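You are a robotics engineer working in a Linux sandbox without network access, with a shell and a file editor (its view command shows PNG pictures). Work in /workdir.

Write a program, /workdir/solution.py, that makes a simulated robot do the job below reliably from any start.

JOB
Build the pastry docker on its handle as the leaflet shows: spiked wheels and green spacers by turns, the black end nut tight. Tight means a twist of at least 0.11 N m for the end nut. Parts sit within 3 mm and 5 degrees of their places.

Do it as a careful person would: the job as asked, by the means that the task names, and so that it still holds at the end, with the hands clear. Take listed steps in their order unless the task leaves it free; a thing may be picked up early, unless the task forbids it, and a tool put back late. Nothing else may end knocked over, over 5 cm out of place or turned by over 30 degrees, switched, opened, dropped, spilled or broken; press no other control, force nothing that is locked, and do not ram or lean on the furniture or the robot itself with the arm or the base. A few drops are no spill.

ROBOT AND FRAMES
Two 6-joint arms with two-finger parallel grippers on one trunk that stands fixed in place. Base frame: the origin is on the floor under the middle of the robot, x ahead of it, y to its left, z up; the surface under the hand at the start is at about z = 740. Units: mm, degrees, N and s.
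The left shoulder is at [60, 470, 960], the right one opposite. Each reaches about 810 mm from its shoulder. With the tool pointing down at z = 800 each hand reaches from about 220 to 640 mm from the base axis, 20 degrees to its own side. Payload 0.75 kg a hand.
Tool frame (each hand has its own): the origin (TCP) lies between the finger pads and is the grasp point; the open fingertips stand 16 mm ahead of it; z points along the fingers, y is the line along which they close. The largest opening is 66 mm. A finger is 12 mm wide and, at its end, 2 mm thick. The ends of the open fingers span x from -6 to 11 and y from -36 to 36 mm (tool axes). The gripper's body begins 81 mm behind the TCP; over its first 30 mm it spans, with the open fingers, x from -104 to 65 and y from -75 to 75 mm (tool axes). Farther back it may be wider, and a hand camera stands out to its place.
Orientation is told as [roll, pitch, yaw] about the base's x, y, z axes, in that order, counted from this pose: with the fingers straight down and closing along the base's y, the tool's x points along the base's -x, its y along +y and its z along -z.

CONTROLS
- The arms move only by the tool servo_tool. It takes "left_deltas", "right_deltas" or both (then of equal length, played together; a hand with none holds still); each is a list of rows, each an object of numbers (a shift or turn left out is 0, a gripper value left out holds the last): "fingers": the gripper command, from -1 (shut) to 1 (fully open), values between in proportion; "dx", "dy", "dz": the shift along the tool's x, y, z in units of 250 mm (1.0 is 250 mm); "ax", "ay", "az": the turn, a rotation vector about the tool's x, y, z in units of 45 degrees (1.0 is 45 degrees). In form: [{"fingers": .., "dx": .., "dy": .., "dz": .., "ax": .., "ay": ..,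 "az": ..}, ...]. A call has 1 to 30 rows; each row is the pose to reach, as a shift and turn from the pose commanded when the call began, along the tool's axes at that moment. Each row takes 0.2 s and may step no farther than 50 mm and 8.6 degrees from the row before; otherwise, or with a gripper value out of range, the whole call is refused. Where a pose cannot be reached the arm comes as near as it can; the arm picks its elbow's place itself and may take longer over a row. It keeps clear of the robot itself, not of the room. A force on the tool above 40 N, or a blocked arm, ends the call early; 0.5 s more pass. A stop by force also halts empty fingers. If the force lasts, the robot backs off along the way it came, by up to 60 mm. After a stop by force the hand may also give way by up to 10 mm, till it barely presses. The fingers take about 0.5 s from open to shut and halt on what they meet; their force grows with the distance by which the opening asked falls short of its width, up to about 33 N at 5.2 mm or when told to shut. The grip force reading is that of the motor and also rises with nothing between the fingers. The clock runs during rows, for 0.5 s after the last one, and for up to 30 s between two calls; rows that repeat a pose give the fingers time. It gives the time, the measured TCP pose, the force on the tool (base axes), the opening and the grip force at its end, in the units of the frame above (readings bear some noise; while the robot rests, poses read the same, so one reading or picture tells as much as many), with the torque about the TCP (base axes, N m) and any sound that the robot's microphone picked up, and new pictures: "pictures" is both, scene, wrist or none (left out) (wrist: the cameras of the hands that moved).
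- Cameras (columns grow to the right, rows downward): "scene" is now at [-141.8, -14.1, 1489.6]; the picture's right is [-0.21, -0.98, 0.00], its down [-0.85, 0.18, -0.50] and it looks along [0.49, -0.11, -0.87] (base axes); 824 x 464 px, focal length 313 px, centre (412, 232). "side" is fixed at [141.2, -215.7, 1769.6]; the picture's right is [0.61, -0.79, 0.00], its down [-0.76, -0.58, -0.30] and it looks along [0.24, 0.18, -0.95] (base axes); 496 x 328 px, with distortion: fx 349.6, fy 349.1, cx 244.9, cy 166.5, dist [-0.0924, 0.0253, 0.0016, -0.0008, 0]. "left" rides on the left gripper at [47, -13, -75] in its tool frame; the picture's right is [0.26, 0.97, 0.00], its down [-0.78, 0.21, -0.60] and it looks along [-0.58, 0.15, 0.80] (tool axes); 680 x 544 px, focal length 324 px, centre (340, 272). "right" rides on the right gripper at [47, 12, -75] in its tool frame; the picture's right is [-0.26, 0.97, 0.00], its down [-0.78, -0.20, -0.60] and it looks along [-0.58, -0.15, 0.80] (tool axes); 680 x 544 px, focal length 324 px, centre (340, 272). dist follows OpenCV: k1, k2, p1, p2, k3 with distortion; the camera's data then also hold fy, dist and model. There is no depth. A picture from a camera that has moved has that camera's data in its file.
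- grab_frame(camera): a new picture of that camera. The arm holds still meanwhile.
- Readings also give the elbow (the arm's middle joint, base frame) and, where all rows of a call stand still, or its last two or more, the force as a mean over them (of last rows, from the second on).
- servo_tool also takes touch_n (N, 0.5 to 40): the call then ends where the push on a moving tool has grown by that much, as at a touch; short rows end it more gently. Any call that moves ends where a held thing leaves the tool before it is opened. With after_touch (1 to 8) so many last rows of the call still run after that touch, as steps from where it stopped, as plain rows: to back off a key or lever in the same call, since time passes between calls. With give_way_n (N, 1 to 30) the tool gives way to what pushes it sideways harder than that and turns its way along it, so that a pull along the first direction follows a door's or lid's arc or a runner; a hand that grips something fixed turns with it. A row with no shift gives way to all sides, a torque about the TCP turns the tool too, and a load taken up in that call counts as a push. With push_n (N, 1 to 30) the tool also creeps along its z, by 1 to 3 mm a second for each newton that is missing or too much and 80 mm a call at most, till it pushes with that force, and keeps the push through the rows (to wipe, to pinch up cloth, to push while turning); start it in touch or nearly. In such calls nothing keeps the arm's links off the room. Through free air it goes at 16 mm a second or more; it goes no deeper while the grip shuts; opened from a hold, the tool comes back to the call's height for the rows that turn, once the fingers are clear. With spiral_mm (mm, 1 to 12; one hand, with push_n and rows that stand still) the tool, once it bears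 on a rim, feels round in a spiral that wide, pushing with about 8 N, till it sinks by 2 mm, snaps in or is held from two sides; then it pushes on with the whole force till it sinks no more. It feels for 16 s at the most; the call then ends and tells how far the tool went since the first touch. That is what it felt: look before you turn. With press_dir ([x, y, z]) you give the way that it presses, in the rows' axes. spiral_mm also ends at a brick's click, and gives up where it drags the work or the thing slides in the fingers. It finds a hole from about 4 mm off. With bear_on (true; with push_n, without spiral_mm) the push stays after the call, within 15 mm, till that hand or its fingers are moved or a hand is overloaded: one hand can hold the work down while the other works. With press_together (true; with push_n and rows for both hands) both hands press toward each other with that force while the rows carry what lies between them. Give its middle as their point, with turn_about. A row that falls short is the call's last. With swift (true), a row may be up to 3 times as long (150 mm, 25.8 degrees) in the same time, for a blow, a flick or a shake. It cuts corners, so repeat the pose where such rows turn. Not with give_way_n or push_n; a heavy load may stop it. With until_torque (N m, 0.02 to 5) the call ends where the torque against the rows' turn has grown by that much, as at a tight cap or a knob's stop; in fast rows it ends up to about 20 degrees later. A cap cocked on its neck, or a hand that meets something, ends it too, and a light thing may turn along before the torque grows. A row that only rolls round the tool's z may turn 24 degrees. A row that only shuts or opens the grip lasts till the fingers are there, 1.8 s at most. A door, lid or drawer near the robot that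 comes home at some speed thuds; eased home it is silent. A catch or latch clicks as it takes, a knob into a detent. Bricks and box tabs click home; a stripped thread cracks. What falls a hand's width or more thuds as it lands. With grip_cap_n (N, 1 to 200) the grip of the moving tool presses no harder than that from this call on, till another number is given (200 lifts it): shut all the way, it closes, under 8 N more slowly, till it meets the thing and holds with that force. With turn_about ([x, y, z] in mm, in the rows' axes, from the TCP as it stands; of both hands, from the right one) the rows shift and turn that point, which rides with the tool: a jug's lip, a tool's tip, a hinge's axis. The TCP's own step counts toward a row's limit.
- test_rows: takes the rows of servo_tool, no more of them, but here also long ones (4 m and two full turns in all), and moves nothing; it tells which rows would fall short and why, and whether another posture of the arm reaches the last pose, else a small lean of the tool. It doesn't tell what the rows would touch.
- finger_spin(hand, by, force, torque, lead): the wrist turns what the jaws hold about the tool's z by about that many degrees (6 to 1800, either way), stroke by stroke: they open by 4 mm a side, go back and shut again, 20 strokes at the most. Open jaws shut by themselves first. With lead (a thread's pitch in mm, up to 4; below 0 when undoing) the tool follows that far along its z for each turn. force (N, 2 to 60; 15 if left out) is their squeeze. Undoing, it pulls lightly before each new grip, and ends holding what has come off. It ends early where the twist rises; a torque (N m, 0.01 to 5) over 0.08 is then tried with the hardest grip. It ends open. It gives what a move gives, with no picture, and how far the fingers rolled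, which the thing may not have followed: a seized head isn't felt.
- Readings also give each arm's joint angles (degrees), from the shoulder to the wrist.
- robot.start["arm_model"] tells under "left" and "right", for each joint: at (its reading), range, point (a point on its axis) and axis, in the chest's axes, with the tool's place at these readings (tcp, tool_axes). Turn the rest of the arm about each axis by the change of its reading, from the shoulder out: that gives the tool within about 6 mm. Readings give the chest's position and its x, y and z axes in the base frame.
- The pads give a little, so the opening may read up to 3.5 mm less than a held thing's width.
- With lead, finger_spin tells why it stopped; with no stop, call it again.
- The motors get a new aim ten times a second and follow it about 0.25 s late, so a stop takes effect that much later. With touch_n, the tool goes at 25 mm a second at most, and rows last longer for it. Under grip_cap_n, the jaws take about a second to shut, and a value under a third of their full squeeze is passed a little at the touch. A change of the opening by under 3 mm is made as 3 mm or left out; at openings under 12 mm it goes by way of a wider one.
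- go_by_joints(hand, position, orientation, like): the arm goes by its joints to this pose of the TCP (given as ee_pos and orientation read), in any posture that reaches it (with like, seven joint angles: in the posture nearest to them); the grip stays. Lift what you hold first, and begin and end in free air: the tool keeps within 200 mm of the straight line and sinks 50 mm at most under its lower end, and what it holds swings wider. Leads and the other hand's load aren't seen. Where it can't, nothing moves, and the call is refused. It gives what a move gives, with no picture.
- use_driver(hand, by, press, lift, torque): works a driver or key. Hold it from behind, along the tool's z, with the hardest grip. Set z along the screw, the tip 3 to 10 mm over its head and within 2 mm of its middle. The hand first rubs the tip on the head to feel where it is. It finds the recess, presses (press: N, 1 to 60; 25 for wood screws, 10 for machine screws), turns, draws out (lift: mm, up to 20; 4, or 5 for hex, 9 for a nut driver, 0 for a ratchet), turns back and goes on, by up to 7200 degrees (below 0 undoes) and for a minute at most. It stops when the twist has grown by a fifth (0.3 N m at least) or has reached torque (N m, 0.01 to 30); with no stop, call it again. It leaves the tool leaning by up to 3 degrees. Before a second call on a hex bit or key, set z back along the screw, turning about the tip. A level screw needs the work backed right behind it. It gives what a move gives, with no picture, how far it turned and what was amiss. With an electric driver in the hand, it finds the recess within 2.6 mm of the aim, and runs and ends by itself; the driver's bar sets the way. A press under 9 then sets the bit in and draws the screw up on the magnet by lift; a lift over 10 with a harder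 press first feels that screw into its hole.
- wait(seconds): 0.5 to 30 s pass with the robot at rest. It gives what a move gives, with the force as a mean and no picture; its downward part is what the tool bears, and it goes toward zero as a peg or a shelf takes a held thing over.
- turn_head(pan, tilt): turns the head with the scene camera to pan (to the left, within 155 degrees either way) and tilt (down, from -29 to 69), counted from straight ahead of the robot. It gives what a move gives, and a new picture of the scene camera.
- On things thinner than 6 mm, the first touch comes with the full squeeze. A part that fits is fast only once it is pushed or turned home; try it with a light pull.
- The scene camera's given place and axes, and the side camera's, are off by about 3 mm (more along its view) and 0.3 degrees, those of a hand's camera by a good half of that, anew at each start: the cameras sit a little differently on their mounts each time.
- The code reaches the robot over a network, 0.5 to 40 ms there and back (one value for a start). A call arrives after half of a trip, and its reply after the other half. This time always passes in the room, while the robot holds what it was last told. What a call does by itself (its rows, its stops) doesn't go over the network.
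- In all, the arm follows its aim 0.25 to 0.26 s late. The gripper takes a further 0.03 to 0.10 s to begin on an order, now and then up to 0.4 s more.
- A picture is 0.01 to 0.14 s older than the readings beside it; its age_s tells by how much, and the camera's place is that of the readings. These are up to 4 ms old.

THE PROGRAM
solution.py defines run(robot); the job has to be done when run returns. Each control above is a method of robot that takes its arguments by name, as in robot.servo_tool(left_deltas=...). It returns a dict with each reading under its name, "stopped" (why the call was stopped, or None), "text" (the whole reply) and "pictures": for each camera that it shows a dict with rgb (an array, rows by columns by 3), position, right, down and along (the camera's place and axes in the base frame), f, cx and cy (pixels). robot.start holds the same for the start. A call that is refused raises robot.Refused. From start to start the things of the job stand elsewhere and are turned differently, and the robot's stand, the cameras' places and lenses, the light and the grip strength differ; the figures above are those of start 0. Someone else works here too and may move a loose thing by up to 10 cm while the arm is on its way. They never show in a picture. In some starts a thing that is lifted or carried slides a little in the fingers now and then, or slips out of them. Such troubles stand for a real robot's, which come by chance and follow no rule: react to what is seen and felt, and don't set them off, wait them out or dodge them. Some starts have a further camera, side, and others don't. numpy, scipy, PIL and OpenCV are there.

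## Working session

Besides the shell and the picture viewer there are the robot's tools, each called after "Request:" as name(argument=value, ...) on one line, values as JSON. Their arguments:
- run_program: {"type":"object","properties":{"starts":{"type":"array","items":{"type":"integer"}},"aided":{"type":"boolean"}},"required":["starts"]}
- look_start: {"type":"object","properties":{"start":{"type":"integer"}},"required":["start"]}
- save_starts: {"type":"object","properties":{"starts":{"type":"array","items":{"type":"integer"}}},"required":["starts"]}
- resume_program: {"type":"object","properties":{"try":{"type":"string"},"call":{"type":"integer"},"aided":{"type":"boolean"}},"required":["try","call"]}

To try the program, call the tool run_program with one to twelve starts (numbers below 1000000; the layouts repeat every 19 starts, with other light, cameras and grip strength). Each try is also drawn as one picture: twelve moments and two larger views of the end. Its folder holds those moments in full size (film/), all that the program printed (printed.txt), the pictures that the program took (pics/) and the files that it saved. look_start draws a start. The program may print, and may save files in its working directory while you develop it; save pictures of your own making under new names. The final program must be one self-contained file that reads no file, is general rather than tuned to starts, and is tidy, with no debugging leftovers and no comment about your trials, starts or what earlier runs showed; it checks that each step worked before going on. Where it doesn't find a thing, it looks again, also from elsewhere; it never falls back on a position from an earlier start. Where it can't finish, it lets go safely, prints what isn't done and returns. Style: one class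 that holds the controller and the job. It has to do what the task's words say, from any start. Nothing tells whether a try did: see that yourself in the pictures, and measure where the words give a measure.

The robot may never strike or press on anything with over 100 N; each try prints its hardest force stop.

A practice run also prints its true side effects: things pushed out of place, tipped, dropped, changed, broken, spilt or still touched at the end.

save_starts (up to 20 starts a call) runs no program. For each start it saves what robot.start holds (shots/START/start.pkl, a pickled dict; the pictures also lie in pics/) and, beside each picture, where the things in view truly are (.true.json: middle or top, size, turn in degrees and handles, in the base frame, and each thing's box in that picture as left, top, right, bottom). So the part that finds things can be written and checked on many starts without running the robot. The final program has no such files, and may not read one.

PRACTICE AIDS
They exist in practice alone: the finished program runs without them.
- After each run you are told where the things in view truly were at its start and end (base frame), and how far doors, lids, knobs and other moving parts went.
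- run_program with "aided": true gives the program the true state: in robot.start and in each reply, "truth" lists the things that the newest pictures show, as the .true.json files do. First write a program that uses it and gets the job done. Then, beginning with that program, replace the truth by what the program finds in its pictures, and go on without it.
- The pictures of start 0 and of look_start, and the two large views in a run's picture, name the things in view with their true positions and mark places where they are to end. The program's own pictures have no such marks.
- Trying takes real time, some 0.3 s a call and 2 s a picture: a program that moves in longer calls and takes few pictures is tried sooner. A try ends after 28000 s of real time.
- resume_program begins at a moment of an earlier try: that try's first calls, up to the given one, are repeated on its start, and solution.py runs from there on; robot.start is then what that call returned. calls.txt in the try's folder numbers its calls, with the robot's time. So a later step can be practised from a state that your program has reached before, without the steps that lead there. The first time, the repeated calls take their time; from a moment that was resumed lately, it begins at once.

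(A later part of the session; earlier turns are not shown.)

View /workdir/runs/031_start1017/film.png

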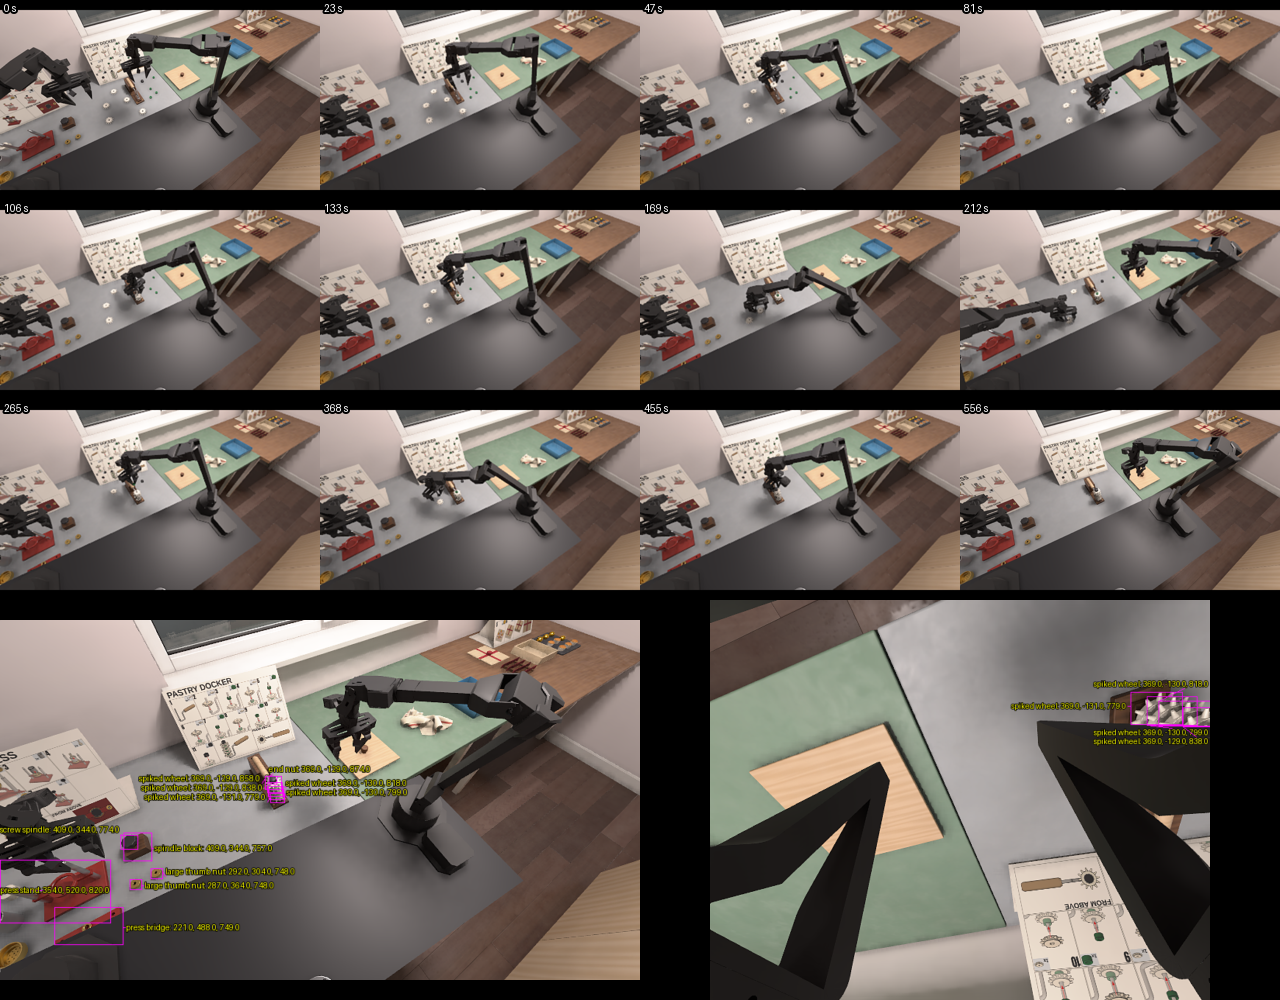

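```bash
cd /workdir && sed -n 1,330p solution.py
```

```text
"""Builds the pastry docker: five wheels and four spacers by turns, then the end nut.

The hand cameras find the parts and the cradle by their outlines. Every picture also corrects an
estimate of how far the joints truly are from their readings, so all poses in the job are true
poses in one map. Lengths are in mm, angles in degrees, poses are 4 x 4 matrices.
"""
from types import SimpleNamespace as Record

import cv2
import numpy as np
from scipy import ndimage


# ---------------------------------------------------------------- geometry

def rotation(vector):
    return cv2.Rodrigues(np.radians(np.asarray(vector, float)))[0]


def rotation_vector(matrix):
    return np.degrees(cv2.Rodrigues(np.ascontiguousarray(matrix[:3, :3]))[0].ravel())


def pose(place=(0, 0, 0), axes=np.eye(3)):
    result = np.eye(4)
    result[:3, :3], result[:3, 3] = axes, place
    return result


def inverse(frame):
    return pose(-frame[:3, :3].T @ frame[:3, 3], frame[:3, :3].T)


def carry(frame, points):
    return np.asarray(points, float) @ frame[:3, :3].T + frame[:3, 3]


def nudged(frame, shift=(0, 0, 0), turn=(0, 0, 0)):
    """The pose shifted and turned about its own origin, both along the outer axes."""
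    return pose(frame[:3, 3] + shift, rotation(turn) @ frame[:3, :3])


def difference(frame, other):
    """The shift and turn that take the other pose to this one."""
    return np.r_[frame[:3, 3] - other[:3, 3], rotation_vector(frame[:3, :3] @ other[:3, :3].T)]


def tool_axes(yaw, pitch=0.0, roll=0.0):
    return (rotation((0, 0, yaw)) @ rotation((0, pitch, 0)) @ rotation((roll, 0, 0))
            @ np.diag([-1.0, 1.0, -1.0]))


def heading(vector):
    return np.degrees(np.arctan2(vector[1], vector[0]))


def lathe(profile, sides=32):
    """Corners of a body of revolution about z, from (radius, height) pairs."""
    angle = np.arange(sides) * 2 * np.pi / sides
    return np.vstack([np.c_[r * np.cos(angle), r * np.sin(angle), np.full(sides, z)] for r, z in profile])


def box(xs, ys, zs):
    return np.array([(x, y, z) for x in xs for y in ys for z in zs], float)


def slab(xs, ys, zs):
    """Points all over a rectangle at some heights, too close together for a rod to pass between them."""
    return box(*(np.linspace(low, high, int((high - low) / 8) + 2) for low, high in (xs, ys)), zs)


def lying(points):
    """A body of revolution about z laid along x."""
    return points[:, [2, 0, 1]]


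def best_supported(fits):
    return max(filter(None, fits), key=lambda found: found.support, default=None)


def gap_to_box(points, corners):
    outside = np.maximum(corners.min(axis=0) - points, points - corners.max(axis=0))
    return np.linalg.norm(np.maximum(outside, 0), axis=1).min()


def gap_to_post(points, radius, height):
    return np.hypot(np.maximum(np.hypot(points[:, 0], points[:, 1]) - radius, 0),
                    np.maximum(points[:, 2] - height, 0)).min()


# ---------------------------------------------------------------- the robot and the kit

TABLE = 740.0
HANDS = ("right", "left")
JOINTS = [0, 1, 3, 4, 5, 6]                 # the joints that move, among the seven that are read
# How far friction leaves each joint behind its command, turning back and forth, and per 100 mm of reach.
FRICTION = np.array([[-0.04, -1.6, -0.2, -0.28, -0.4, 0.0], [0.15, 0.59, 0.54, -0.08, 0.05, 0.22]])
FRICTION_BY_REACH = np.array([[0, -0.52, 0.2, 0, 0, 0], [0, -0.18, 0.14, 0, 0, 0]])
REACH = 591.0                               # from the shoulder to the wrist
FULL_OPENING = 66.0
FINGERTIP = 16.0
TRAVEL_HEIGHT = 915.0                       # the fingertips pass over the axle
HOVER = 60.0                                # how far over a grasp the hand first looks
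SURVEY = {"left": [(290, 190, 990, -10, 20), (400, 130, 950, -20, 0), (310, 60, 960, -25, 12)],
          "right": [(290, -340, 990, 0, 22), (420, -290, 960, 10, 0), (300, -150, 980, 0, 20)]}
SECOND_SURVEY = {"left": [(250, 120, 900, 10, 8), (440, 230, 920, 15, 0), (440, 30, 930, -40, -10)],
                 "right": [(260, -220, 900, 20, 8), (300, -420, 930, -25, 0), (450, -200, 930, 25, 0)]}
CRADLE_SURVEY = [(300, y, 970, 0, 15) for y in (-90, -210, -30, -270)]
ASIDES = [(38, 9.5), (36, 20), (36, -3)]    # where, in the tool's x and y, the camera sees the tip from above
STROKE = 162.0                              # how far the wrist turns the nut, to either side
DECK = box((-300, 177), (-700, 700), (0, 834))          # the robot's own front, behind the table
HAND = np.vstack([slab((-17, 17), (-76, 76), (-74, -92, -112)), slab((-28, 28), (-45, 45), (-81, -112)),
                  lathe([(5, -69), (11, -74), (13, -81), (11, -88)], 10) + (53, 12, 0),     # the right camera
                  slab((-107, -30), (-22, 22), (-97, -140)), lathe([(37, z) for z in (-127, -160, -190, -225)], 12)])

# Outlines are unions of convex bodies. A part's origin is the middle of its underside.
SPIKE = lying(lathe([(2.9, 18.4), (1.0, 26.9)], 12)) + (0, 0, 5)
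# To find a kind of part: the shade in which it stands out, how far off its rough place may be (blur), the
# shares of it that have to be shown and supported by edges, and how freely and how truly its tilt is fitted.
# To take it: the opening, its place along the pads (seat), and how far the hand may miss that (play).
KINDS = {
    "wheel": Record(radius=27.0, height=10.0, shade="bright", blur=3.0, shown=0.65, support=0.5,
                    lean=3.0, tilt_floor=0.7, opening=66.0, seat=4.3, play=1.8,
                    bodies=[lathe([(18.5, 0), (18.9, 0.4), (18.9, 9.6), (18.5, 10)], 48)]
                    + [SPIKE @ rotation((0, 0, 30 * k)).T for k in range(12)]),
    "spacer": Record(radius=9.5, height=10.0, shade="green", blur=7.0, shown=0.85, support=0.72,
                     lean=0.3, tilt_floor=6.0, opening=36.0, seat=4.3, play=1.8,
                     bodies=[lathe([(9.1, 0), (9.5, 0.4), (9.5, 9.6), (9.1, 10)])]),
    "nut": Record(radius=12.5, height=16.0, shade="dark", blur=11.0, shown=0.85, support=0.72,
                  lean=0.3, tilt_floor=6.0, opening=42.0, seat=0.5, play=0.9,
                  bodies=[lathe([(12.25, 0), (12.25, 8.5), (11.8, 12.3), (7, 15.3), (1, 16)])]),
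}
SPACER_TOP = lathe([(9.3, 9.8)])             # all that shows of a spacer whose wall is in deep shadow
ORDER = ["wheel", "spacer"] * 4 + ["wheel", "nut"]
TWIST, TWIST_MARGIN, IDLE_TWIST = 0.11, 0.06, 0.06      # N m: tight, to spare, and the wrist's own friction
ATTEMPTS = 8
AWKWARD = 90.0                              # a grasp that costs this much is worth a finer search

# The cradle's origin is on the table under the axle; its x runs along the handle.
COLLAR, SHOULDER, NUT_SEAT, AXLE_TIP = 34.0, 125.0, 126.0, 133.0
LOWEST_RELEASE = 49.0                       # much lower than this, the palm would meet the axle's tip
KIT_RANGE = (290.0, 420.0)                  # what seems to lie farther from the axle is not of the kit
LEAFLET_FOOT, LEAFLET_LEAN = 215.0, 0.36    # the leaflet stands at least this far behind the axle
CRADLE = [box((-25.2, 192), (-32, 32), (0, 10)), box((97.3, 188), (-24.1, 24.1), (10, 80.8))]
STUDS = [lathe([(3.05, 10.3)], 24) + place for place in box((-11.3, 76.6), (-23.2, 23.2), (0,))]
HANDLE = [lying(lathe([(12, 72), (12, 177)], 16)) + (0, 0, 77), lying(lathe([(4, 43), (4, 75)], 8)) + (0, 0, 77),
          lathe([(4, 20), (4, 80)], 8) + (47, 0, 0), lathe([(4, 20), (4, AXLE_TIP)], 12)]


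def on_table(camera, thing):
    """The x and y at which the line of sight from a camera to a thing meets the table."""
    ray = thing[:3, 3] - camera[:3, 3]
    return (camera[:3, 3] + ray * (TABLE - camera[2, 3]) / ray[2])[:2]


def drum(name):
    """The cylinder that a part just fits into."""
    return lathe([(KINDS[name].radius, 0), (KINDS[name].radius, KINDS[name].height)])


def finger_bodies(opening):
    """The two finger blades, then the two finger roots, in the tool frame."""
    blade = np.array([(9.4, -0.3, 16), (-0.4, -0.3, 16), (9.4, 1.6, 16), (-0.4, 1.6, 16), (19.5, 4.9, -38),
                      (19.5, 27.7, -38), (-27, 7.1, -58), (-27, 25, -58)])
    root = box((-27, 27), (5.5, 29), (-42, -66))
    return [(body + (0, opening / 2, 0)) * (1, side, 1) for body in (blade, root) for side in (-1, 1)]


class Setback(Exception):
    """A step of the job did not work."""


class DockerBuilder:
    """The controller of both arms and the job that they do."""

    def __init__(self, robot):
        self.robot = robot
        self.arms = {hand: self.make_arm(hand) for hand in HANDS}
        self.note(robot.start)
        # The map: joint errors of both arms, the cradle's x, y and yaw, then x and y of each part.
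        self.state, self.covariance = np.zeros(15), np.zeros((15, 15))
        self.cradle_found, self.state_at_axle, self.tip = False, None, np.zeros(3)
        self.parts, self.stack, self.doubts = [], [], []
        self.offered = False                # whether the next part has been brought to the axle
        self.nut, self.twist = None, 0.0    # the nut's pose once it is on the axle, and the twist that it bore
        for arm in self.arms.values():
            arm.command = arm.motors
            self.start_estimate(arm)

    # ------------------------------------------------------------ kinematics

    def make_arm(self, hand):
        start = self.robot.start
        model = start["arm_model"][hand]
        chest = pose(start["chest position"], np.array(start["chest axes"]).T)
        axes = np.array(model["axis"])[JOINTS] @ chest[:3, :3].T
        left, _, right = np.linalg.svd(np.array(model["tool_axes"]).T)
        arm = Record(hand=hand, side=1 if hand == "left" else -1, zero=np.array(model["at"])[JOINTS],
                     limits=np.array(model["range"])[JOINTS], points=carry(chest, model["point"])[JOINTS],
                     axes=axes / np.linalg.norm(axes, axis=1)[:, None], home=chest @ pose(model["tcp"], left @ right),
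                     errors=slice(6 * HANDS.index(hand), 6 * HANDS.index(hand) + 6),
                     trim=np.zeros(6), held=None, fingers=1.0)
        arm.shoulder = arm.points[1]
        arm.wrist = carry(inverse(arm.home), arm.points[4])
        arm.given_mount = inverse(self.read_pose(start, hand)) @ self.camera_pose(start["pictures"][hand])
        arm.mount = arm.given_mount
        return arm

    @staticmethod
    def read_pose(reply, hand):
        roll, pitch, yaw = reply[hand + "_orientation"]
        return pose(reply[hand + "_ee_pos"], tool_axes(yaw, pitch, roll))

    @staticmethod
    def camera_pose(picture):
        left, _, right = np.linalg.svd(np.array([picture["right"], picture["down"], picture["along"]]).T)
        return pose(picture["position"], left @ right)

    @staticmethod
    def forward(arm, joints, about=None):
        """The tool's pose and, per degree of each joint, the motion of a point that rides on it."""
        frame, axes, points = np.eye(4), np.zeros((6, 3)), np.zeros((6, 3))
        for k, angle in enumerate(joints - arm.zero):
            axes[k], points[k] = frame[:3, :3] @ arm.axes[k], carry(frame, arm.points[k])
            turn = rotation(arm.axes[k] * angle)
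            frame = frame @ pose(arm.points[k] - turn @ arm.points[k], turn)
        tool = frame @ arm.home
        lever = (tool[:3, 3] if about is None else about) - points
        return tool, np.vstack([np.radians(np.cross(axes, lever)).T, axes.T])

    def solve(self, arm, goal, seed):
        """The joint angles near the seed that give a pose, or None."""
        joints = np.array(seed, float)
        for _ in range(40):
            tool, jacobian = self.forward(arm, joints)
            miss = difference(goal, tool)
            if np.abs(miss).max() < 0.01:
                return joints
            step = np.linalg.solve(jacobian.T @ jacobian + 1e-5 * np.eye(6), jacobian.T @ miss)
            joints += step / max(1.0, np.abs(step[:5]).max() / 15, abs(step[5]) / 45)
            joints[2] = max(joints[2], 14.0)
        return None

    def motors_for(self, arm, goal):
        """The motor angles that put the tool at a true pose, or None where that is out of easy reach."""
        wrist = carry(goal, arm.wrist) - arm.shoulder
        if not 170 < np.linalg.norm(wrist) < REACH:
            return None
        swing = -arm.side * heading(wrist)
        joints = self.solve(arm, goal, (swing, 30, 70, 0, 80, swing + arm.side * heading(-goal[:3, 0])))
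        if joints is None:
            return None
        joints[5] = (joints[5] + 180) % 360 - 180
        motors = joints - self.state[arm.errors]
        inside = (motors > arm.limits[:, 0] + 4) & (motors < arm.limits[:, 1] - 4)
        return motors if inside.all() and abs(motors[3]) < 80 and motors[4] > 20 else None

    def tool(self, arm, motors=None):
        """The tool's true pose."""
        return self.forward(arm, (arm.motors if motors is None else motors) + self.state[arm.errors])[0]

    # ------------------------------------------------------------ motion

    def note(self, reply):
        self.reply = reply
        for hand, arm in self.arms.items():
            rough = np.array(reply[hand + "_joint angles"], float)[JOINTS]
            exact = self.solve(arm, self.read_pose(reply, hand), rough)
            arm.motors = rough if exact is None else exact
            arm.opening, arm.twist = reply[hand + "_opening"], reply[hand + "_wrist_torque"][2]
        return reply

    def lead(self, arm, motors, way):
        """By how much the command has to be ahead of each joint to move it one way (1, -1) or leave it (0)."""
        reach = np.linalg.norm((carry(self.forward(arm, motors)[0], arm.wrist) - arm.shoulder)[:2])
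        back, forth = FRICTION + FRICTION_BY_REACH * (reach - 450) / 100
        return (forth + back + way * (forth - back)) / 2 + arm.trim

    def play(self, arm, rows, command, **options):
        """Plays rows that end at a command. Tells whether a stop that was asked for ended them."""
        rows = [dict(row, fingers=float(arm.fingers)) for row in rows]
        stopped = self.note(self.robot.servo_tool(**{arm.hand + "_deltas": rows}, **options))["stopped"]
        arm.command = arm.motors if stopped else command
        if arm.held and arm.opening < 2 * KINDS[arm.held.kind].radius - 9:
            name, arm.held = arm.held.kind, None
            raise Setback(f"the {name} slipped out of the {arm.hand} hand")
        if stopped and not options:
            raise Setback(f"the {arm.hand} arm was stopped")
        return bool(stopped)

    def send(self, arm, commands):
        """Commands a list of motor angles, one row each where a row may be that long."""
        steps, last = [], arm.command
        for command in commands:
            gap = difference(self.forward(arm, command)[0], self.forward(arm, last)[0])
            count = int(max(np.linalg.norm(gap[:3]) / 46, np.linalg.norm(gap[3:]) / 8.1)) + 1
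            steps += list(np.linspace(last, command, count + 1)[1:])
            last = command
        for first in range(0, len(steps), 30):
            origin, rows = inverse(self.forward(arm, arm.command)[0]), []
            for command in steps[first:first + 30]:
                step = origin @ self.forward(arm, command)[0]
                numbers = np.r_[step[:3, 3] / 250, rotation_vector(step) / 45]
                rows.append(dict(zip(("dx", "dy", "dz", "ax", "ay", "az"), numbers.tolist())))
            self.play(arm, rows, command)

    def follow(self, arm, path, settle=0):
        """Drives the motors through a list of angles, leading every joint by its friction."""
        reached, way, commands = arm.motors, np.zeros(6), []
        for goal in path:
            turning = np.abs(goal - reached) > 0.05
            way, reached = np.where(turning, np.sign(goal - reached), way), np.where(turning, goal, reached)
            commands.append(reached + self.lead(arm, reached, way))
        self.send(arm, commands + commands[-1:] * settle)
        arm.trim = np.clip(arm.trim + 0.4 * np.clip(reached - arm.motors, -0.6, 0.6), -1, 1)

    def line(self, arm, motors, goal, pace):
        """Motor angles along a straight line to a true pose, a pace apart."""
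        start, errors = self.tool(arm, motors), self.state[arm.errors]
        gap = difference(goal, start)
        count = int(max(np.linalg.norm(gap[:3]) / pace, np.linalg.norm(gap[3:]) / 6)) + 1
        path = []
        for k in range(1, count + 1):
            joints = self.solve(arm, nudged(start, gap[:3] * k / count, gap[3:] * k / count), motors + errors)
            if joints is None:
                raise Setback(f"the {arm.hand} arm cannot reach that far")
            motors = joints - errors
            path.append(motors)
        return path
```

```bash
cd /workdir && cat > dev/sheet2.py <<'E'
import sys, cv2, numpy as np, glob, os
run, lo, hi, out = sys.argv[1], int(sys.argv[2]), int(sys.argv[3]), sys.argv[4]
fs=[f for f in sorted(glob.glob(f'runs/{run}/pics/*.png')) if lo<=int(os.path.basename(f)[:3])<=hi and ('left' in f or 'right' in f)]
ims=[]
for f in fs:
    im=cv2.resize(cv2.imread(f),(340,272),interpolation=cv2.INTER_AREA)
    cv2.putText(im,os.path.basename(f)[:-4],(4,16),0,0.55,(0,255,255),2); ims.append(im)
while len(ims)%5: ims.append(np.zeros_like(ims[0]))
cv2.imwrite(out,np.vstack([np.hstack(ims[i:i+5]) for i in range(0,len(ims),5)]))
E
python dev/sheet2.py 031_start1017 268 358 /tmp/s1017.png; sed -n 255,360p runs/031_start1017/calls.txt | tr '\n' ';'
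```

```text
255 308.8 s grab_frame;256 310.0 s servo_tool;257 313.1 s servo_tool;258 317.3 s servo_tool;259 317.3 s grab_frame;260 319.2 s servo_tool;261 319.2 s grab_frame;262 320.5 s servo_tool;263 321.2 s servo_tool;264 322.1 s servo_tool;265 323.0 s servo_tool;266 323.7 s servo_tool;267 324.4 s servo_tool;268 326.0 s servo_tool;269 326.9 s servo_tool;270 327.6 s servo_tool;271 328.4 s servo_tool;272 331.2 s servo_tool;273 331.2 s grab_frame;274 331.7 s grab_frame;275 334.1 s servo_tool;276 334.1 s grab_frame;277 335.9 s servo_tool;278 335.9 s grab_frame;279 337.1 s servo_tool;280 337.8 s servo_tool;281 338.6 s servo_tool;282 339.3 s servo_tool;283 340.0 s servo_tool;284 340.7 s servo_tool;285 342.3 s servo_tool;286 343.0 s servo_tool;287 343.7 s servo_tool;288 344.4 s servo_tool;289 347.2 s servo_tool;290 347.2 s grab_frame;291 347.6 s grab_frame;292 348.8 s servo_tool;293 352.8 s servo_tool;294 354.7 s servo_tool;295 354.8 s grab_frame;296 357.1 s servo_tool;297 357.1 s grab_frame;298 359.3 s servo_tool;299 359.3 s grab_frame;300 360.5 s servo_tool;301 363.7 s servo_tool;302 367.8 s servo_tool;303 367.8 s grab_frame;304 369.6 s servo_tool;305 369.6 s grab_frame;306 370.8 s servo_tool;307 371.6 s servo_tool;308 372.3 s servo_tool;309 373.0 s servo_tool;310 373.8 s servo_tool;311 374.5 s servo_tool;312 376.0 s servo_tool;313 376.8 s servo_tool;314 378.2 s servo_tool;315 379.7 s servo_tool;316 379.7 s grab_frame;317 381.5 s servo_tool;318 381.5 s grab_frame;319 384.1 s servo_tool;320 384.9 s servo_tool;321 385.8 s servo_tool;322 387.4 s servo_tool;323 387.4 s grab_frame;324 389.2 s servo_tool;325 389.2 s grab_frame;326 391.0 s servo_tool;327 391.0 s grab_frame;328 392.8 s servo_tool;329 394.2 s servo_tool;330 395.8 s servo_tool;331 395.8 s grab_frame;332 399.1 s servo_tool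;333 399.8 s servo_tool;334 399.8 s grab_frame;335 401.2 s servo_tool;336 402.1 s servo_tool;337 402.8 s servo_tool;338 403.7 s servo_tool;339 404.6 s servo_tool;340 405.6 s servo_tool;341 405.6 s grab_frame;342 409.7 s servo_tool;343 409.7 s grab_frame;344 411.1 s servo_tool;345 412.4 s servo_tool;346 412.4 s grab_frame;347 413.6 s servo_tool;348 414.3 s servo_tool;349 415.1 s servo_tool;350 415.8 s servo_tool;351 417.5 s servo_tool;352 418.2 s servo_tool;353 419.0 s servo_tool;354 419.7 s servo_tool;355 420.4 s servo_tool;356 421.1 s servo_tool;357 422.1 s servo_tool;358 423.6 s servo_tool;359 423.6 s grab_frame;360 427.6 s servo_tool;
```

View /tmp/s1017.png

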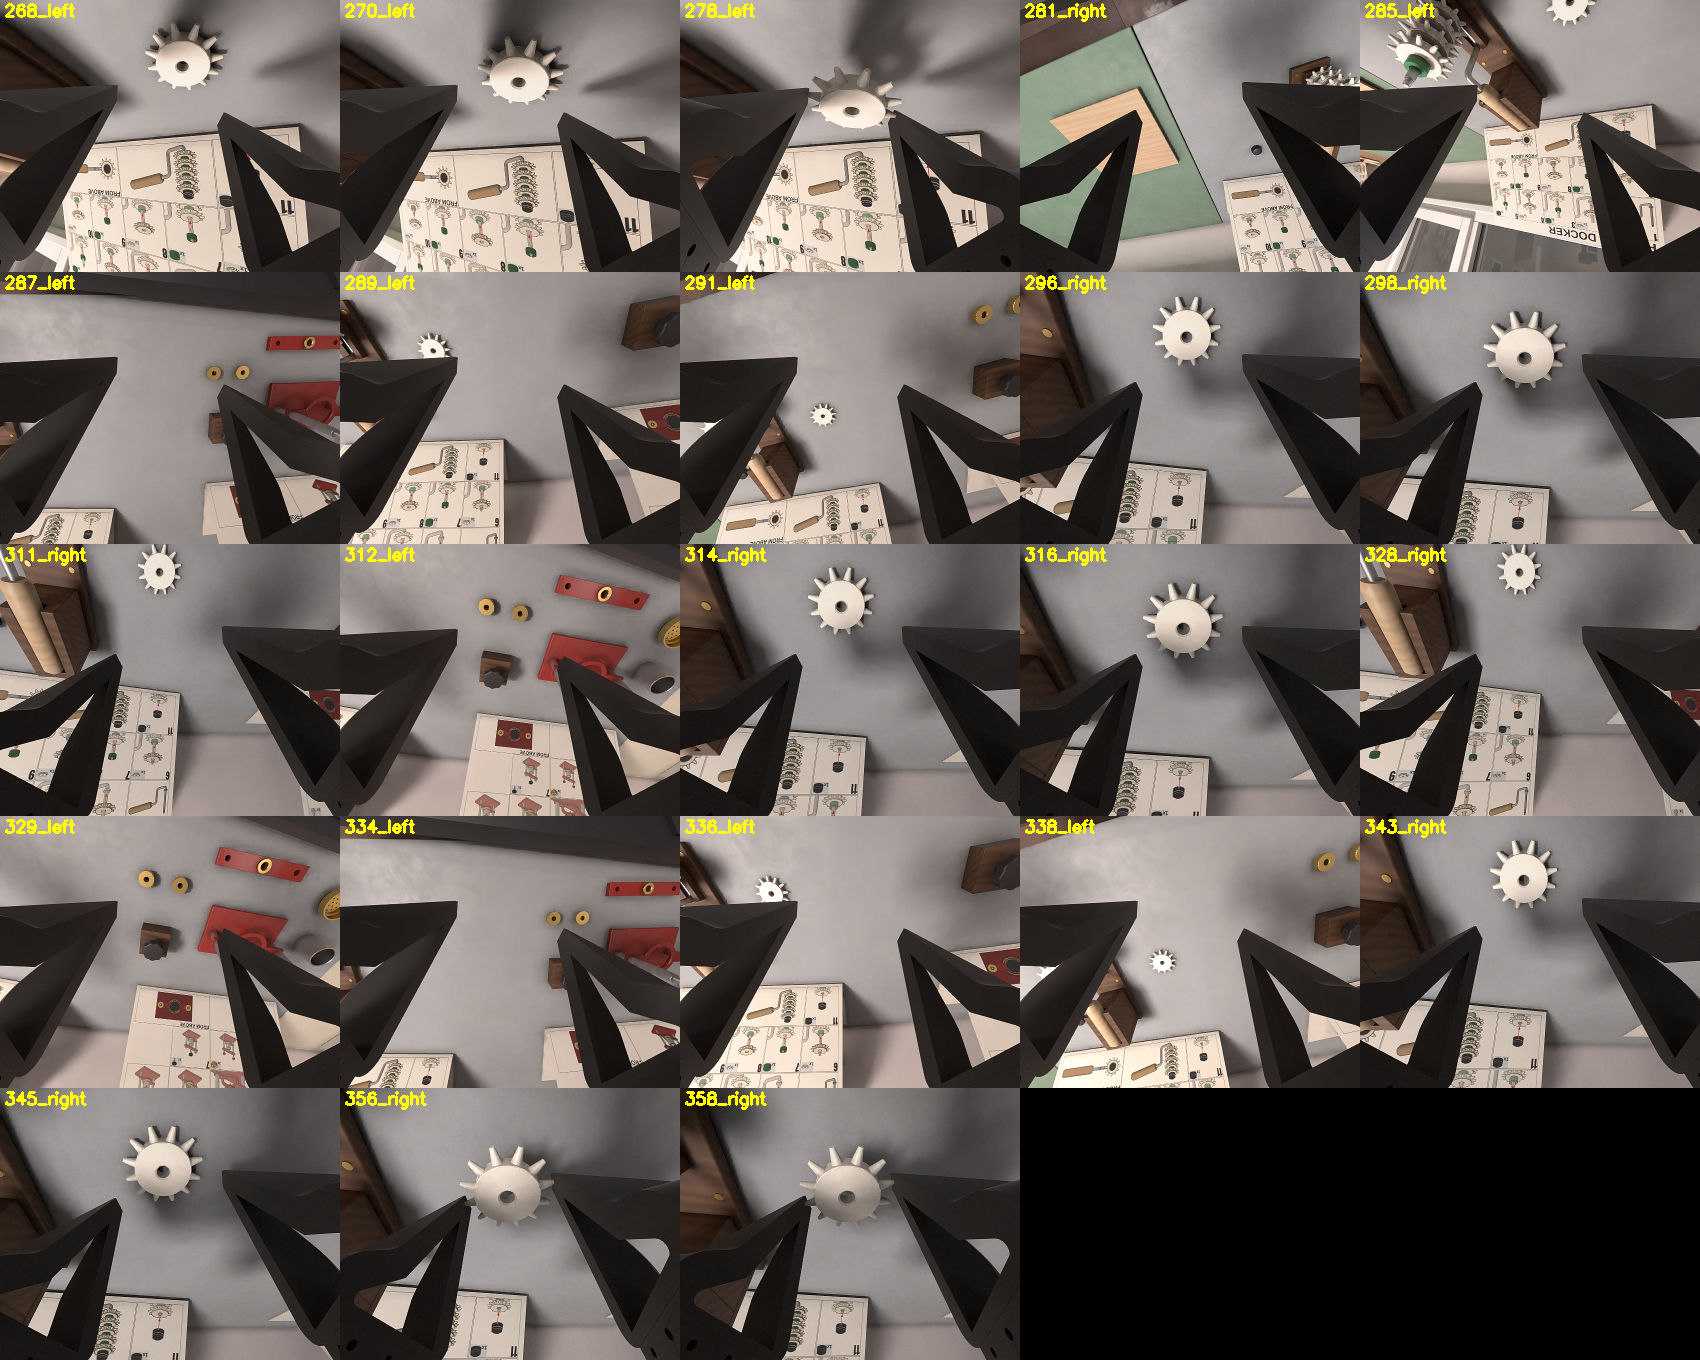

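```bash
cd /workdir && sed -n 330,760p solution.py
```

```text
    def sweep(self, arm, motors, goal, pace):
        """Motor angles along an even turn of all joints, a pace apart."""
        gap = difference(self.tool(arm, goal), self.tool(arm, motors))
        turn = max(np.linalg.norm(gap[3:]), np.abs(goal - motors).max())
        count = int(max(np.linalg.norm(gap[:3]) / pace, turn / 7)) + 1
        return [motors + (goal - motors) * k / count for k in range(1, count + 1)]

    def slide(self, arm, goal, pace=15.0, settle=0):
        self.follow(arm, self.line(arm, arm.motors, goal, pace), settle)

    def place_exactly(self, arm, goal, within, tries=6):
        """Corrects the tool until it is within (sideways, vertical) mm of the goal."""
        for attempt in range(tries + 1):
            miss = difference(goal, self.tool(arm))
            if np.hypot(*miss[:2]) < within[0] and abs(miss[2]) < within[1] and np.abs(miss[3:]).max() < 1.2:
                return True
            if attempt < tries:
                self.slide(arm, goal, 10.0)
        return False

    def dip(self, arm, depth):
        """The motor angles that lower the tool by the shoulder alone, which keeps it truest sideways."""
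        jacobian = self.forward(arm, arm.motors + self.state[arm.errors])[1]
        return arm.motors - np.eye(6)[1] * depth / jacobian[2, 1]

    def roll(self, arm, angle, pace, **options):
        """Turns the tool about its own z until the last joint is at an angle."""
        turn = angle - arm.command[5]
        count = min(int(abs(turn) / pace) + 1, 30)
        goal = self.forward(arm, arm.command)[0] @ pose(axes=rotation((0, 0, turn)))
        command = self.solve(arm, goal, np.r_[arm.command[:5], angle])
        return self.play(arm, [{"az": turn * k / count / 45} for k in range(1, count + 1)], command, **options)

    def set_fingers(self, arm, opening):
        arm.fingers = 2 * opening / FULL_OPENING - 1
        self.play(arm, [{}], arm.command)

    # ------------------------------------------------------------ outlines in a picture

    def make_view(self, arm, picture):
        rgb = np.asarray(picture["rgb"], np.float32)
        motors = self.solve(arm, self.camera_pose(picture) @ inverse(arm.given_mount), arm.motors)
        grey = rgb.mean(axis=2)
        view = Record(rgb=rgb, focal=picture["f"], centre=np.array([picture["cx"], picture["cy"]]),
                      motors=arm.motors if motors is None else motors,
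                      shades={"bright": grey, "dark": -grey, "not_blue": -rgb[..., 2], "any": rgb,
                              "green": rgb[..., 1] - 1.25 * rgb[..., 0] + 120})
        self.aim_view(arm, view)
        return view

    def aim_view(self, arm, view):
        view.tool = self.tool(arm, view.motors)
        view.camera = view.tool @ arm.mount

    @staticmethod
    def project(view, points):
        local = (points - view.camera[:3, 3]) @ view.camera[:3, :3]
        depth = np.maximum(local[..., 2], 1.0)
        return view.centre + view.focal * local[..., :2] / depth[..., None], depth

    def cover(self, view, bodies, margin=0):
        """The mask of the pixels that convex bodies hide."""
        mask = np.zeros(view.rgb.shape[:2], np.uint8)
        for body in bodies:
            pixels, depth = self.project(view, body)
            if (depth > 1).sum() > 2:
                hull = cv2.convexHull(np.round((pixels[depth > 1] - 0.5) * 16).astype(np.int32))
                cv2.fillConvexPoly(mask, hull, 1, shift=4)
        if margin:
            mask = cv2.dilate(mask, cv2.getStructuringElement(cv2.MORPH_ELLIPSE, (2 * margin + 1,) * 2))
        return mask > 0

    @staticmethod
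    def visible(pixels, hidden):
        """Which pixels lie well inside the picture and are not hidden."""
        pixels = np.floor(pixels).astype(int)
        inside = ((pixels >= 5) & (pixels < np.array(hidden.shape[::-1]) - 5)).all(axis=1)
        inside[inside] = ~hidden[pixels[inside, 1], pixels[inside, 0]]
        return inside

    def outline(self, view, bodies, hidden):
        """Points on the visible outer edge of convex bodies, with their pixels and outward normals."""
        points, normals = [np.zeros((0, 3))], [np.zeros((0, 2))]
        for body in bodies:
            pixels, depth = self.project(view, body)
            if depth.min() < 5:
                continue
            first = cv2.convexHull(pixels.astype(np.float32), returnPoints=False)[:, 0]
            second = np.roll(first, -1)
            side = pixels[second] - pixels[first]
            length = np.linalg.norm(side, axis=1) + 1e-9
            ends = np.cumsum(length)
            along = np.arange(0.5, ends[-1], np.clip(ends[-1] / 250, 1.5, 4))
            k = np.searchsorted(ends, along)
            share = 1 - (ends[k] - along) / length[k]
            share = share * depth[first[k]] / (share * depth[first[k]] + (1 - share) * depth[second[k]])
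            points.append(body[first[k]] + (body[second[k]] - body[first[k]]) * share[:, None])
            normals.append(side[k, ::-1] * (1, -1) / length[k, None])
        points, normals = np.vstack(points), np.vstack(normals)
        pixels = self.project(view, points)[0]
        keep = self.visible(pixels + 2 * normals, hidden | self.cover(view, bodies))
        return points[keep], pixels[keep], normals[keep]

    @staticmethod
    def edge_strength(shade, places, normals):
        """By how much, and by what share, a shade falls along normals; of a colour, how it changes."""
        inner, outer = (cv2.remap(shade, (places - 0.5 + way * normals).astype(np.float32), None, cv2.INTER_LINEAR,
                                  borderMode=cv2.BORDER_REPLICATE) for way in (-1, 1))
        fall, level = inner - outer, np.maximum(np.abs(inner), np.abs(outer)) + 10
        if shade.ndim == 3:
            fall, level = np.sqrt(np.mean(fall ** 2, axis=2)), level.mean(axis=2)
        return fall, fall / level

    def find_edges(self, shade, pixels, normals, reach):
        """Along each normal, where the strongest edge lies, and its contrast."""
        steps, rows = np.arange(-reach - 0.5, reach + 0.6, 0.5), np.arange(len(pixels))
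        places = pixels[:, None] + normals[:, None] * steps[:, None]
        fall, contrast = self.edge_strength(shade, places, normals[:, None])
        best = 1 + (fall * (1 - 0.3 * (steps / steps[-1]) ** 2))[:, 1:-1].argmax(axis=1)
        before, peak, after = fall[rows, best - 1], fall[rows, best], fall[rows, best + 1]
        fine = np.clip(0.5 * (before - after) / np.minimum(before - 2 * peak + after, -1e-6), -1, 1)
        return steps[best] + 0.5 * fine, np.where(peak >= 0.9 * np.maximum(before, after), contrast[rows, best], 0)

    def edge_score(self, view, bodies, shifts, shade, hidden):
        """For each of many shifts of some bodies, the share of their outline that has an edge under it."""
        points, _, normals = self.outline(view, bodies, hidden)
        if not len(points):
            return np.zeros(len(shifts))
        places = self.project(view, points + shifts[:, None])[0]
        contrast = np.maximum(self.edge_strength(view.shades[shade], places, normals)[1], 0)
        return np.mean(contrast ** 2 / (contrast ** 2 + 0.1 ** 2), axis=1)

    def fit(self, view, bodies, guess, shade, hidden, spread, reaches=(5, 3, 2, 2)):
        """Moves a model from a guessed pose until its outline lies on the picture's edges.

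        The result holds the pose, the share of the outline that has an edge under it, and what the
        edges alone say about a further shift and turn (information and pull)."""
        frame, swell = guess, 0.0
        prior = np.diag(1 / np.r_[spread, 0.3] ** 2)
        for reach in reaches:
            points, pixels, normals = self.outline(view, [carry(frame, body) for body in bodies], hidden)
            if len(points) < 15:
                return None
            offset, contrast = self.find_edges(view.shades[shade], pixels, normals, reach)
            depth = self.project(view, points)[1]
            slope = np.c_[normals, -((pixels - view.centre) * normals).sum(axis=1) / view.focal]
            slope = slope * (view.focal / depth)[:, None] @ view.camera[:3, :3].T
            jacobian = np.c_[slope, np.radians(np.cross(points - frame[:3, 3], slope)), np.ones(len(points))]
            drift, step = np.r_[difference(frame, guess), swell], np.zeros(7)
            for scale in (reach, 0.5 * reach, 0.3 * reach):
                miss = offset - swell - jacobian @ step
                weight = (contrast > 0.05) / (1 + (miss / scale) ** 2) ** 2 / (0.09 * max(1.0, len(points) / 40))
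                information = jacobian.T @ (jacobian * weight[:, None])
                step = np.linalg.solve(information + prior, jacobian.T @ (weight * (offset - swell)) - prior @ drift)
            miss = offset - swell - jacobian @ step
            frame, swell = nudged(frame, step[:3], step[3:6]), swell + step[6]
        pull = jacobian.T @ (weight * miss)
        share = information[:6, 6] / (information[6, 6] + prior[6, 6])
        support = np.mean((np.abs(miss) < 0.7 + 0.2 * view.focal / depth) & (contrast > 0.05))
        return Record(pose=frame, support=support,
                      information=information[:6, :6] - np.outer(share, information[6, :6]),
                      pull=pull[:6] - share * (pull[6] - prior[6, 6] * swell))

    def best_fit(self, view, bodies, guesses, shifts, shade, hidden, spread):
        """Shifts guessed poses of a model over the picture and fits from the most promising places."""
        starts = []
        for guess in guesses:
            score = self.edge_score(view, [carry(guess, body) for body in bodies], shifts, shade, hidden)
            for _ in range(2):
                shift = shifts[score.argmax()]
                starts.append((score.max(), nudged(guess, shift)))
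                apart = self.project(view, guess[:3, 3] + shifts)[0] - self.project(view, guess[:3, 3] + shift)[0]
                score = score * (np.linalg.norm(apart, axis=1) > 2.5)
        return best_supported(self.fit(view, bodies, start, shade, hidden, spread, (4, 3, 3, 2, 2))
                              for _, start in sorted(starts, key=lambda start: -start[0])[:3])

    def calibrate_camera(self, arm, picture):
        """Finds where the camera truly sits on the hand from the outline of the open fingertips."""
        view = self.make_view(arm, picture)
        view.camera = arm.given_mount
        blades = finger_bodies(arm.opening)[:2]
        tips = self.cover(view, [box((-16, 20), (-60, 60), (-15, 22))])
        found = self.fit(view, blades, np.eye(4), "dark", ~tips, (2, 2, 2, 0.1, 0.1, 0.1), (14, 9, 5, 3, 2, 2))
        if found and found.support > 0.6:
            arm.mount = inverse(found.pose) @ arm.given_mount

    # ------------------------------------------------------------ finding things

    def hand_cover(self, arm, view, with_part=True):
        bodies = [carry(view.tool, body) for body in finger_bodies(arm.opening)]
        if arm.held and with_part:
            bodies.append(carry(view.tool @ arm.held.grip, drum(arm.held.kind)))
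        return self.cover(view, bodies, 4)

    def stack_top(self):
        return COLLAR + sum(KINDS[name].height for name in self.stack)

    def handle_bodies(self):
        """The handle and what is on its axle, in the cradle's frame."""
        bodies, height = list(HANDLE), COLLAR
        for name in self.stack:
            bodies.append(drum(name) + (0, 0, height))
            height += KINDS[name].height
        return bodies

    def cradle_cover(self, view, bodies):
        return self.cover(view, [carry(self.cradle(), body) for body in bodies if self.cradle_found], 2)

    def table_image(self, view, hidden):
        """The picture as seen from straight above, 1 mm a pixel, with a mask of what is seen well."""
        x, y = np.meshgrid(np.arange(140.0, 760), np.arange(-580.0, 400), indexing="ij")
        points = np.stack([x, y, np.full_like(x, TABLE + 6)], axis=-1)
        pixels, depth = self.project(view, points)
        pixels = (pixels - 0.5).astype(np.float32)
        rgb = cv2.remap(cv2.GaussianBlur(view.rgb, (0, 0), 0.6), pixels, None, cv2.INTER_LINEAR)
        ray = points - view.camera[:3, 3]
        steep = -ray[..., 2] / np.linalg.norm(ray, axis=-1)
        seen = (cv2.remap((~hidden).astype(np.uint8), pixels, None, cv2.INTER_NEAREST) > 0)
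        seen &= (depth > 1) & (steep > 0.5) & (view.focal * steep / depth > 0.45)
        if seen.any():
            grey = rgb.mean(axis=2)
            plain = seen & (grey >= np.median(grey[seen]))
            rgb = rgb / np.maximum(np.median(rgb[plain] / (grey[plain, None] + 1), axis=0), 0.3)
        return Record(rgb=rgb.astype(np.float32), seen=seen, points=points)

    def spot_parts(self, table):
        """The kind and rough pose of whatever looks like a wheel, a spacer or the nut."""
        x, y = np.meshgrid(np.arange(-27.0, 28), np.arange(-27.0, 28), indexing="ij")
        radius, angle = np.hypot(x, y), np.arctan2(y, x)

        def mean(image, low, high, wave=1.0):
            ring = (radius >= low) & (radius <= high)
            return cv2.filter2D(image, -1, (ring * wave / ring.sum()).astype(np.float32))

        seen, grey = table.seen.astype(np.float32), table.rgb.mean(axis=2) + 1
        detail = (grey / cv2.GaussianBlur(grey, (0, 0), 3) - 1) * seen
        spikes = mean(detail, 20, 25.5, np.cos(12 * angle)) + 1j * mean(detail, 20, 25.5, np.sin(12 * angle))
        green = (table.rgb[..., 1] - table.rgb[..., [0, 2]].max(axis=2)) / (table.rgb[..., 1] + 15) * seen
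        tint = np.ptp(table.rgb, axis=2) / (grey + 20)
        around = mean(grey * seen, 17, 21) / np.maximum(mean(seen, 17, 21), 0.1)
        scores = {
            "wheel": np.abs(spikes) / np.sqrt(np.abs(mean(detail ** 2, 20, 25.5)) + 4e-4) / 0.3,
            "spacer": (mean(green, 4, 9) - 1.5 * np.abs(mean(green, 15, 19))) / 0.09,
            "nut": (1 - mean(grey, 0, 11) / (around + 1) - mean(tint, 0, 11)) / 0.3,
        }
        spots = []
        for name, score in scores.items():
            score = score * (mean(seen, 0, KINDS[name].radius) > KINDS[name].shown)
            peaks = np.argwhere((score > 1) & (score == ndimage.maximum_filter(score, 31)))
            for i, j in sorted(peaks, key=lambda peak: -score[tuple(peak)])[:10]:
                yaw = np.degrees(np.angle(spikes[i, j])) / 12
                spots.append((name, pose(table.points[i, j] - (0, 0, 6), rotation((0, 0, yaw)))))
        return spots

    def spot_cradle(self, view, hidden):
        """The rough x, y and yaw of the brown cradle, or None."""
        red, blue = view.rgb[..., 0], view.rgb[..., 2]
        warmth = (red - blue) / (red + blue + 20)
        brown = np.clip((warmth - np.median(warmth[~hidden])) / 0.12, 0, 1).astype(np.float32)
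        brown = cv2.GaussianBlur(np.where(hidden, np.float32(0.5), brown), (0, 0), 2)
        inside = np.vstack([box(range(-18, 90, 12), (-24, 24), (10,)), box(range(104, 185, 16), (-17, 17), (80,))])
        outside = np.vstack([box(range(-18, 90, 12), (-42, 42), (5,)), box((-37,), range(-24, 25, 8), (5,))])
        places = box(np.arange(200, 560, 4), np.arange(-380, 60, 4), (TABLE,))
        best = (0.6, None)
        for yaw in range(-30, 31, 3):
            score = 0
            for points, sign in ((inside, 1), (outside, -1)):
                pixels = self.project(view, places[:, None] + points @ rotation((0, 0, yaw)).T)[0]
                score = score + sign * cv2.remap(brown, pixels.astype(np.float32), None, cv2.INTER_LINEAR,
                                                 borderValue=0.5).mean(axis=1)
            if score.max() > best[0]:
                best = (score.max(), np.r_[places[score.argmax(), :2], yaw])
        return best[1]

    # ------------------------------------------------------------ the map

    def start_estimate(self, arm):
        """Joint errors turn the hand by some degrees, but shift it by little."""
        shift = self.forward(arm, arm.motors, about=carry(self.tool(arm), (0, 0, -60)))[1][:3]
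        information = np.diag(1 / np.array([1.0, 2.5, 3, 3, 3.5, 3.5]) ** 2) + shift.T @ shift / 7 ** 2
        self.covariance[arm.errors, arm.errors] = np.linalg.inv(information)
        arm.last_look = arm.motors
        self.calibrate_camera(arm, self.robot.start["pictures"][arm.hand])

    def cradle(self):
        return pose((*self.state[12:14], TABLE), rotation((0, 0, self.state[14])))

    def near_cradle(self, place):
        return (np.abs(carry(inverse(self.cradle()), place)[:2]) < KIT_RANGE).all()

    def place_of(self, part):
        return np.r_[self.state[part.slots], TABLE + part.lift]

    def loosen(self, slots, values, spread):
        """Starts the estimate of a thing's place afresh."""
        self.state[slots] = values
        self.covariance[slots, :] = self.covariance[:, slots] = 0
        self.covariance[slots, slots] = spread ** 2

    def add_part(self, name, place):
        size = len(self.state)
        self.state, self.covariance = np.r_[self.state, 0, 0], np.pad(self.covariance, (0, 2))
        part = Record(slots=[size, size + 1], kind=name, axes=np.eye(3), lift=0.0, propped=False,
                      seen=0, eye=None, solid=False)
        self.loosen(part.slots, place[:2], 60.0)
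        self.parts.append(part)
        return part

    def drop_part(self, part):
        self.parts = [other for other in self.parts if other is not part]

    def update_map(self, arm, view, sightings):
        """The map as corrected by fitted poses, each given as (slots, fit, least error in 6 axes).

        A sighting without slots only says that its thing lies on the table. The result also tells
        how badly each sighting disagrees with the corrected map, and where it then lies."""
        self.aim_view(arm, view)
        seen = [inverse(view.tool) @ found.pose for _, found, _ in sightings]
        prior, state = self.state.copy(), self.state.copy()
        for _ in range(4):
            information, pull, misfits, poses = np.zeros_like(self.covariance), np.zeros_like(state), [], []
            joints = view.motors + state[arm.errors]
            for (slots, found, floor), local in zip(sightings, seen):
                measured = self.forward(arm, joints)[0] @ local
                x, y, yaw = np.r_[state[slots], np.r_[measured[:2, 3], heading(measured[:3, 0])][len(slots):]]
                miss = difference(pose((x, y, TABLE), rotation((0, 0, yaw))), measured)
                jacobian = np.zeros((6, len(state)))
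                jacobian[:, arm.errors] = -self.forward(arm, joints, about=measured[:3, 3])[1]
                jacobian[[0, 1, 5][:len(slots)], slots] = 1
                floor = np.array(floor, float)
                floor[[0, 1, 5][len(slots):]] = 1e3
                soften = np.linalg.inv(np.eye(6) + found.information * np.square(floor))
                weight = soften @ found.information
                force = soften @ found.pull - weight @ miss
                information += jacobian.T @ weight @ jacobian
                pull += jacobian.T @ force
                misfits.append(force @ np.linalg.solve(weight + 1e-3 * np.eye(6), force))
                poses.append(measured)
            covariance = np.linalg.solve(np.eye(len(state)) + self.covariance @ information, self.covariance)
            state = prior + covariance @ (pull + information @ (state - prior))
        return Record(state=state, covariance=(covariance + covariance.T) / 2, misfits=misfits, poses=poses)

    def adopt(self, arm, view, update):
        self.state, self.covariance = update.state, update.covariance
        self.aim_view(arm, view)

    @staticmethod
    def shifts_round(view, place, blur):
        """Shifts of a rough place along the table, about a pixel apart, at three distances from the camera."""
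        ray = place - view.camera[:3, 3]
        steps = np.arange(-blur, blur + 0.1, np.linalg.norm(ray) / 250)
        return np.vstack([box(steps, steps, (0,)) + ray * share for share in (-0.04, 0, 0.04)])

    def shown_share(self, view, points, hidden):
        return self.visible(self.project(view, points)[0], hidden).mean()

    def fit_part(self, view, name, guess, hidden):
        """The fitted outline of a part that lies near a rough pose, or None where there is none."""
        kind, place = KINDS[name], guess[:3, 3]
        distance, shifts = np.linalg.norm(place - view.camera[:3, 3]), self.shifts_round(view, place, kind.blur)
        spread = (0.04 * distance,) * 3 + (kind.lean, kind.lean, 5)
        found = best_supported(self.best_fit(view, bodies, [guess], shifts, kind.shade, hidden, spread)
                               for bodies in [kind.bodies] + [[SPACER_TOP]] * (name == "spacer"))
        fits = found and found.support >= kind.support and abs(found.pose[2, 3] - place[2]) < 0.1 * distance
        return found if fits else None

    def fit_parts(self, view, table, hidden):
        """The parts whose outlines fit the picture. Less has to be shown of a known part than of a new one."""
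        finds, too_dark = [], hidden | self.cradle_cover(view, CRADLE[:1])
        spots = [(*spot, KINDS[spot[0]].shown) for spot in self.spot_parts(table)]
        spots += [(part.kind, pose(self.place_of(part), part.axes), 0.55) for part in self.parts
                  if self.shown_share(view, drum(part.kind) + self.place_of(part), hidden) > 0.55]
        for name, guess, shown in spots:
            place = guess[:3, 3]
            taken = any(np.linalg.norm(find.place - place[:2]) < KINDS[find.kind].radius + 4 for find in finds)
            if taken or self.cradle_found and not self.near_cradle(place):
                continue
            blind = too_dark if name == "nut" else hidden
            found = self.fit_part(view, name, guess, blind)
            if found and self.shown_share(view, carry(found.pose, drum(name)), blind) > shown:
                floor = 0.2 + np.linalg.norm(place - view.camera[:3, 3]) / 700
                finds.append(Record(kind=name, fit=found, place=on_table(view.camera, found.pose), propped=False,
                                    floor=np.repeat((floor, KINDS[name].tilt_floor), 3)))
        return finds

    def level(self, arm, view, finds):
        """The finds that lie on one table with each other, and the wheels that are propped up on something."""
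        while finds:
            update = self.update_map(arm, view, [([], find.fit, find.floor) for find in finds])
            worst = finds[int(np.argmax(update.misfits))]
            if max(update.misfits) < 16:
                camera = self.forward(arm, view.motors + update.state[arm.errors])[0] @ arm.mount
                for find, frame in zip(finds, update.poses):
                    find.place = frame[:2, 3] if find.propped else on_table(camera, frame)
                break
            if worst.kind == "wheel" and worst.fit.support > 0.7 and not worst.propped:
                worst.propped, worst.floor[2:] = True, 20.0
            else:
                finds = [find for find in finds if find is not worst]
        return finds

    def match(self, finds):
        """Gives each find its part in the map, allowing for one small common shift, or a new part."""
        known, best = list(self.parts), (0.0, {})
        gaps = {(i, j): self.place_of(part)[:2] - find.place for i, find in enumerate(finds)
                for j, part in enumerate(known) if part.kind == find.kind}
        for shift in gaps.values():
            pairs = {}
            for i, j in sorted(gaps, key=lambda pair: np.linalg.norm(gaps[pair] - shift)):
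                near = np.linalg.norm(gaps[i, j] - shift) < KINDS[finds[i].kind].radius + 8
                if near and i not in pairs and j not in pairs.values():
                    pairs[i] = j
            score = len(pairs) - (np.linalg.norm(shift) / 30) ** 2
            best = max(best, (score, pairs), key=lambda option: option[0])
        for i, find in enumerate(finds):
            find.part = known[best[1][i]] if i in best[1] else self.add_part(find.kind, find.place)

    @staticmethod
    def note_sighting(find, view, frame):
        """Notes how a part lies. Unlike a drawing on the leaflet, it is at one place from two points of view."""
        part = find.part
        part.propped, part.seen = find.propped, part.seen + 1
        part.lift = frame[2, 3] - TABLE if find.propped else 0.0
        part.axes = frame[:3, :3] if find.propped else rotation((0, 0, heading(frame[:3, 0])))
        part.eye = view.camera[:3, 3] if part.eye is None else part.eye
        part.solid |= np.linalg.norm(view.camera[:3, 3] - part.eye) > 70

    def see_parts(self, arm, view, hidden):
        """Finds the loose parts in a picture, matches them to the map and corrects it."""
        table = self.table_image(view, hidden)
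```

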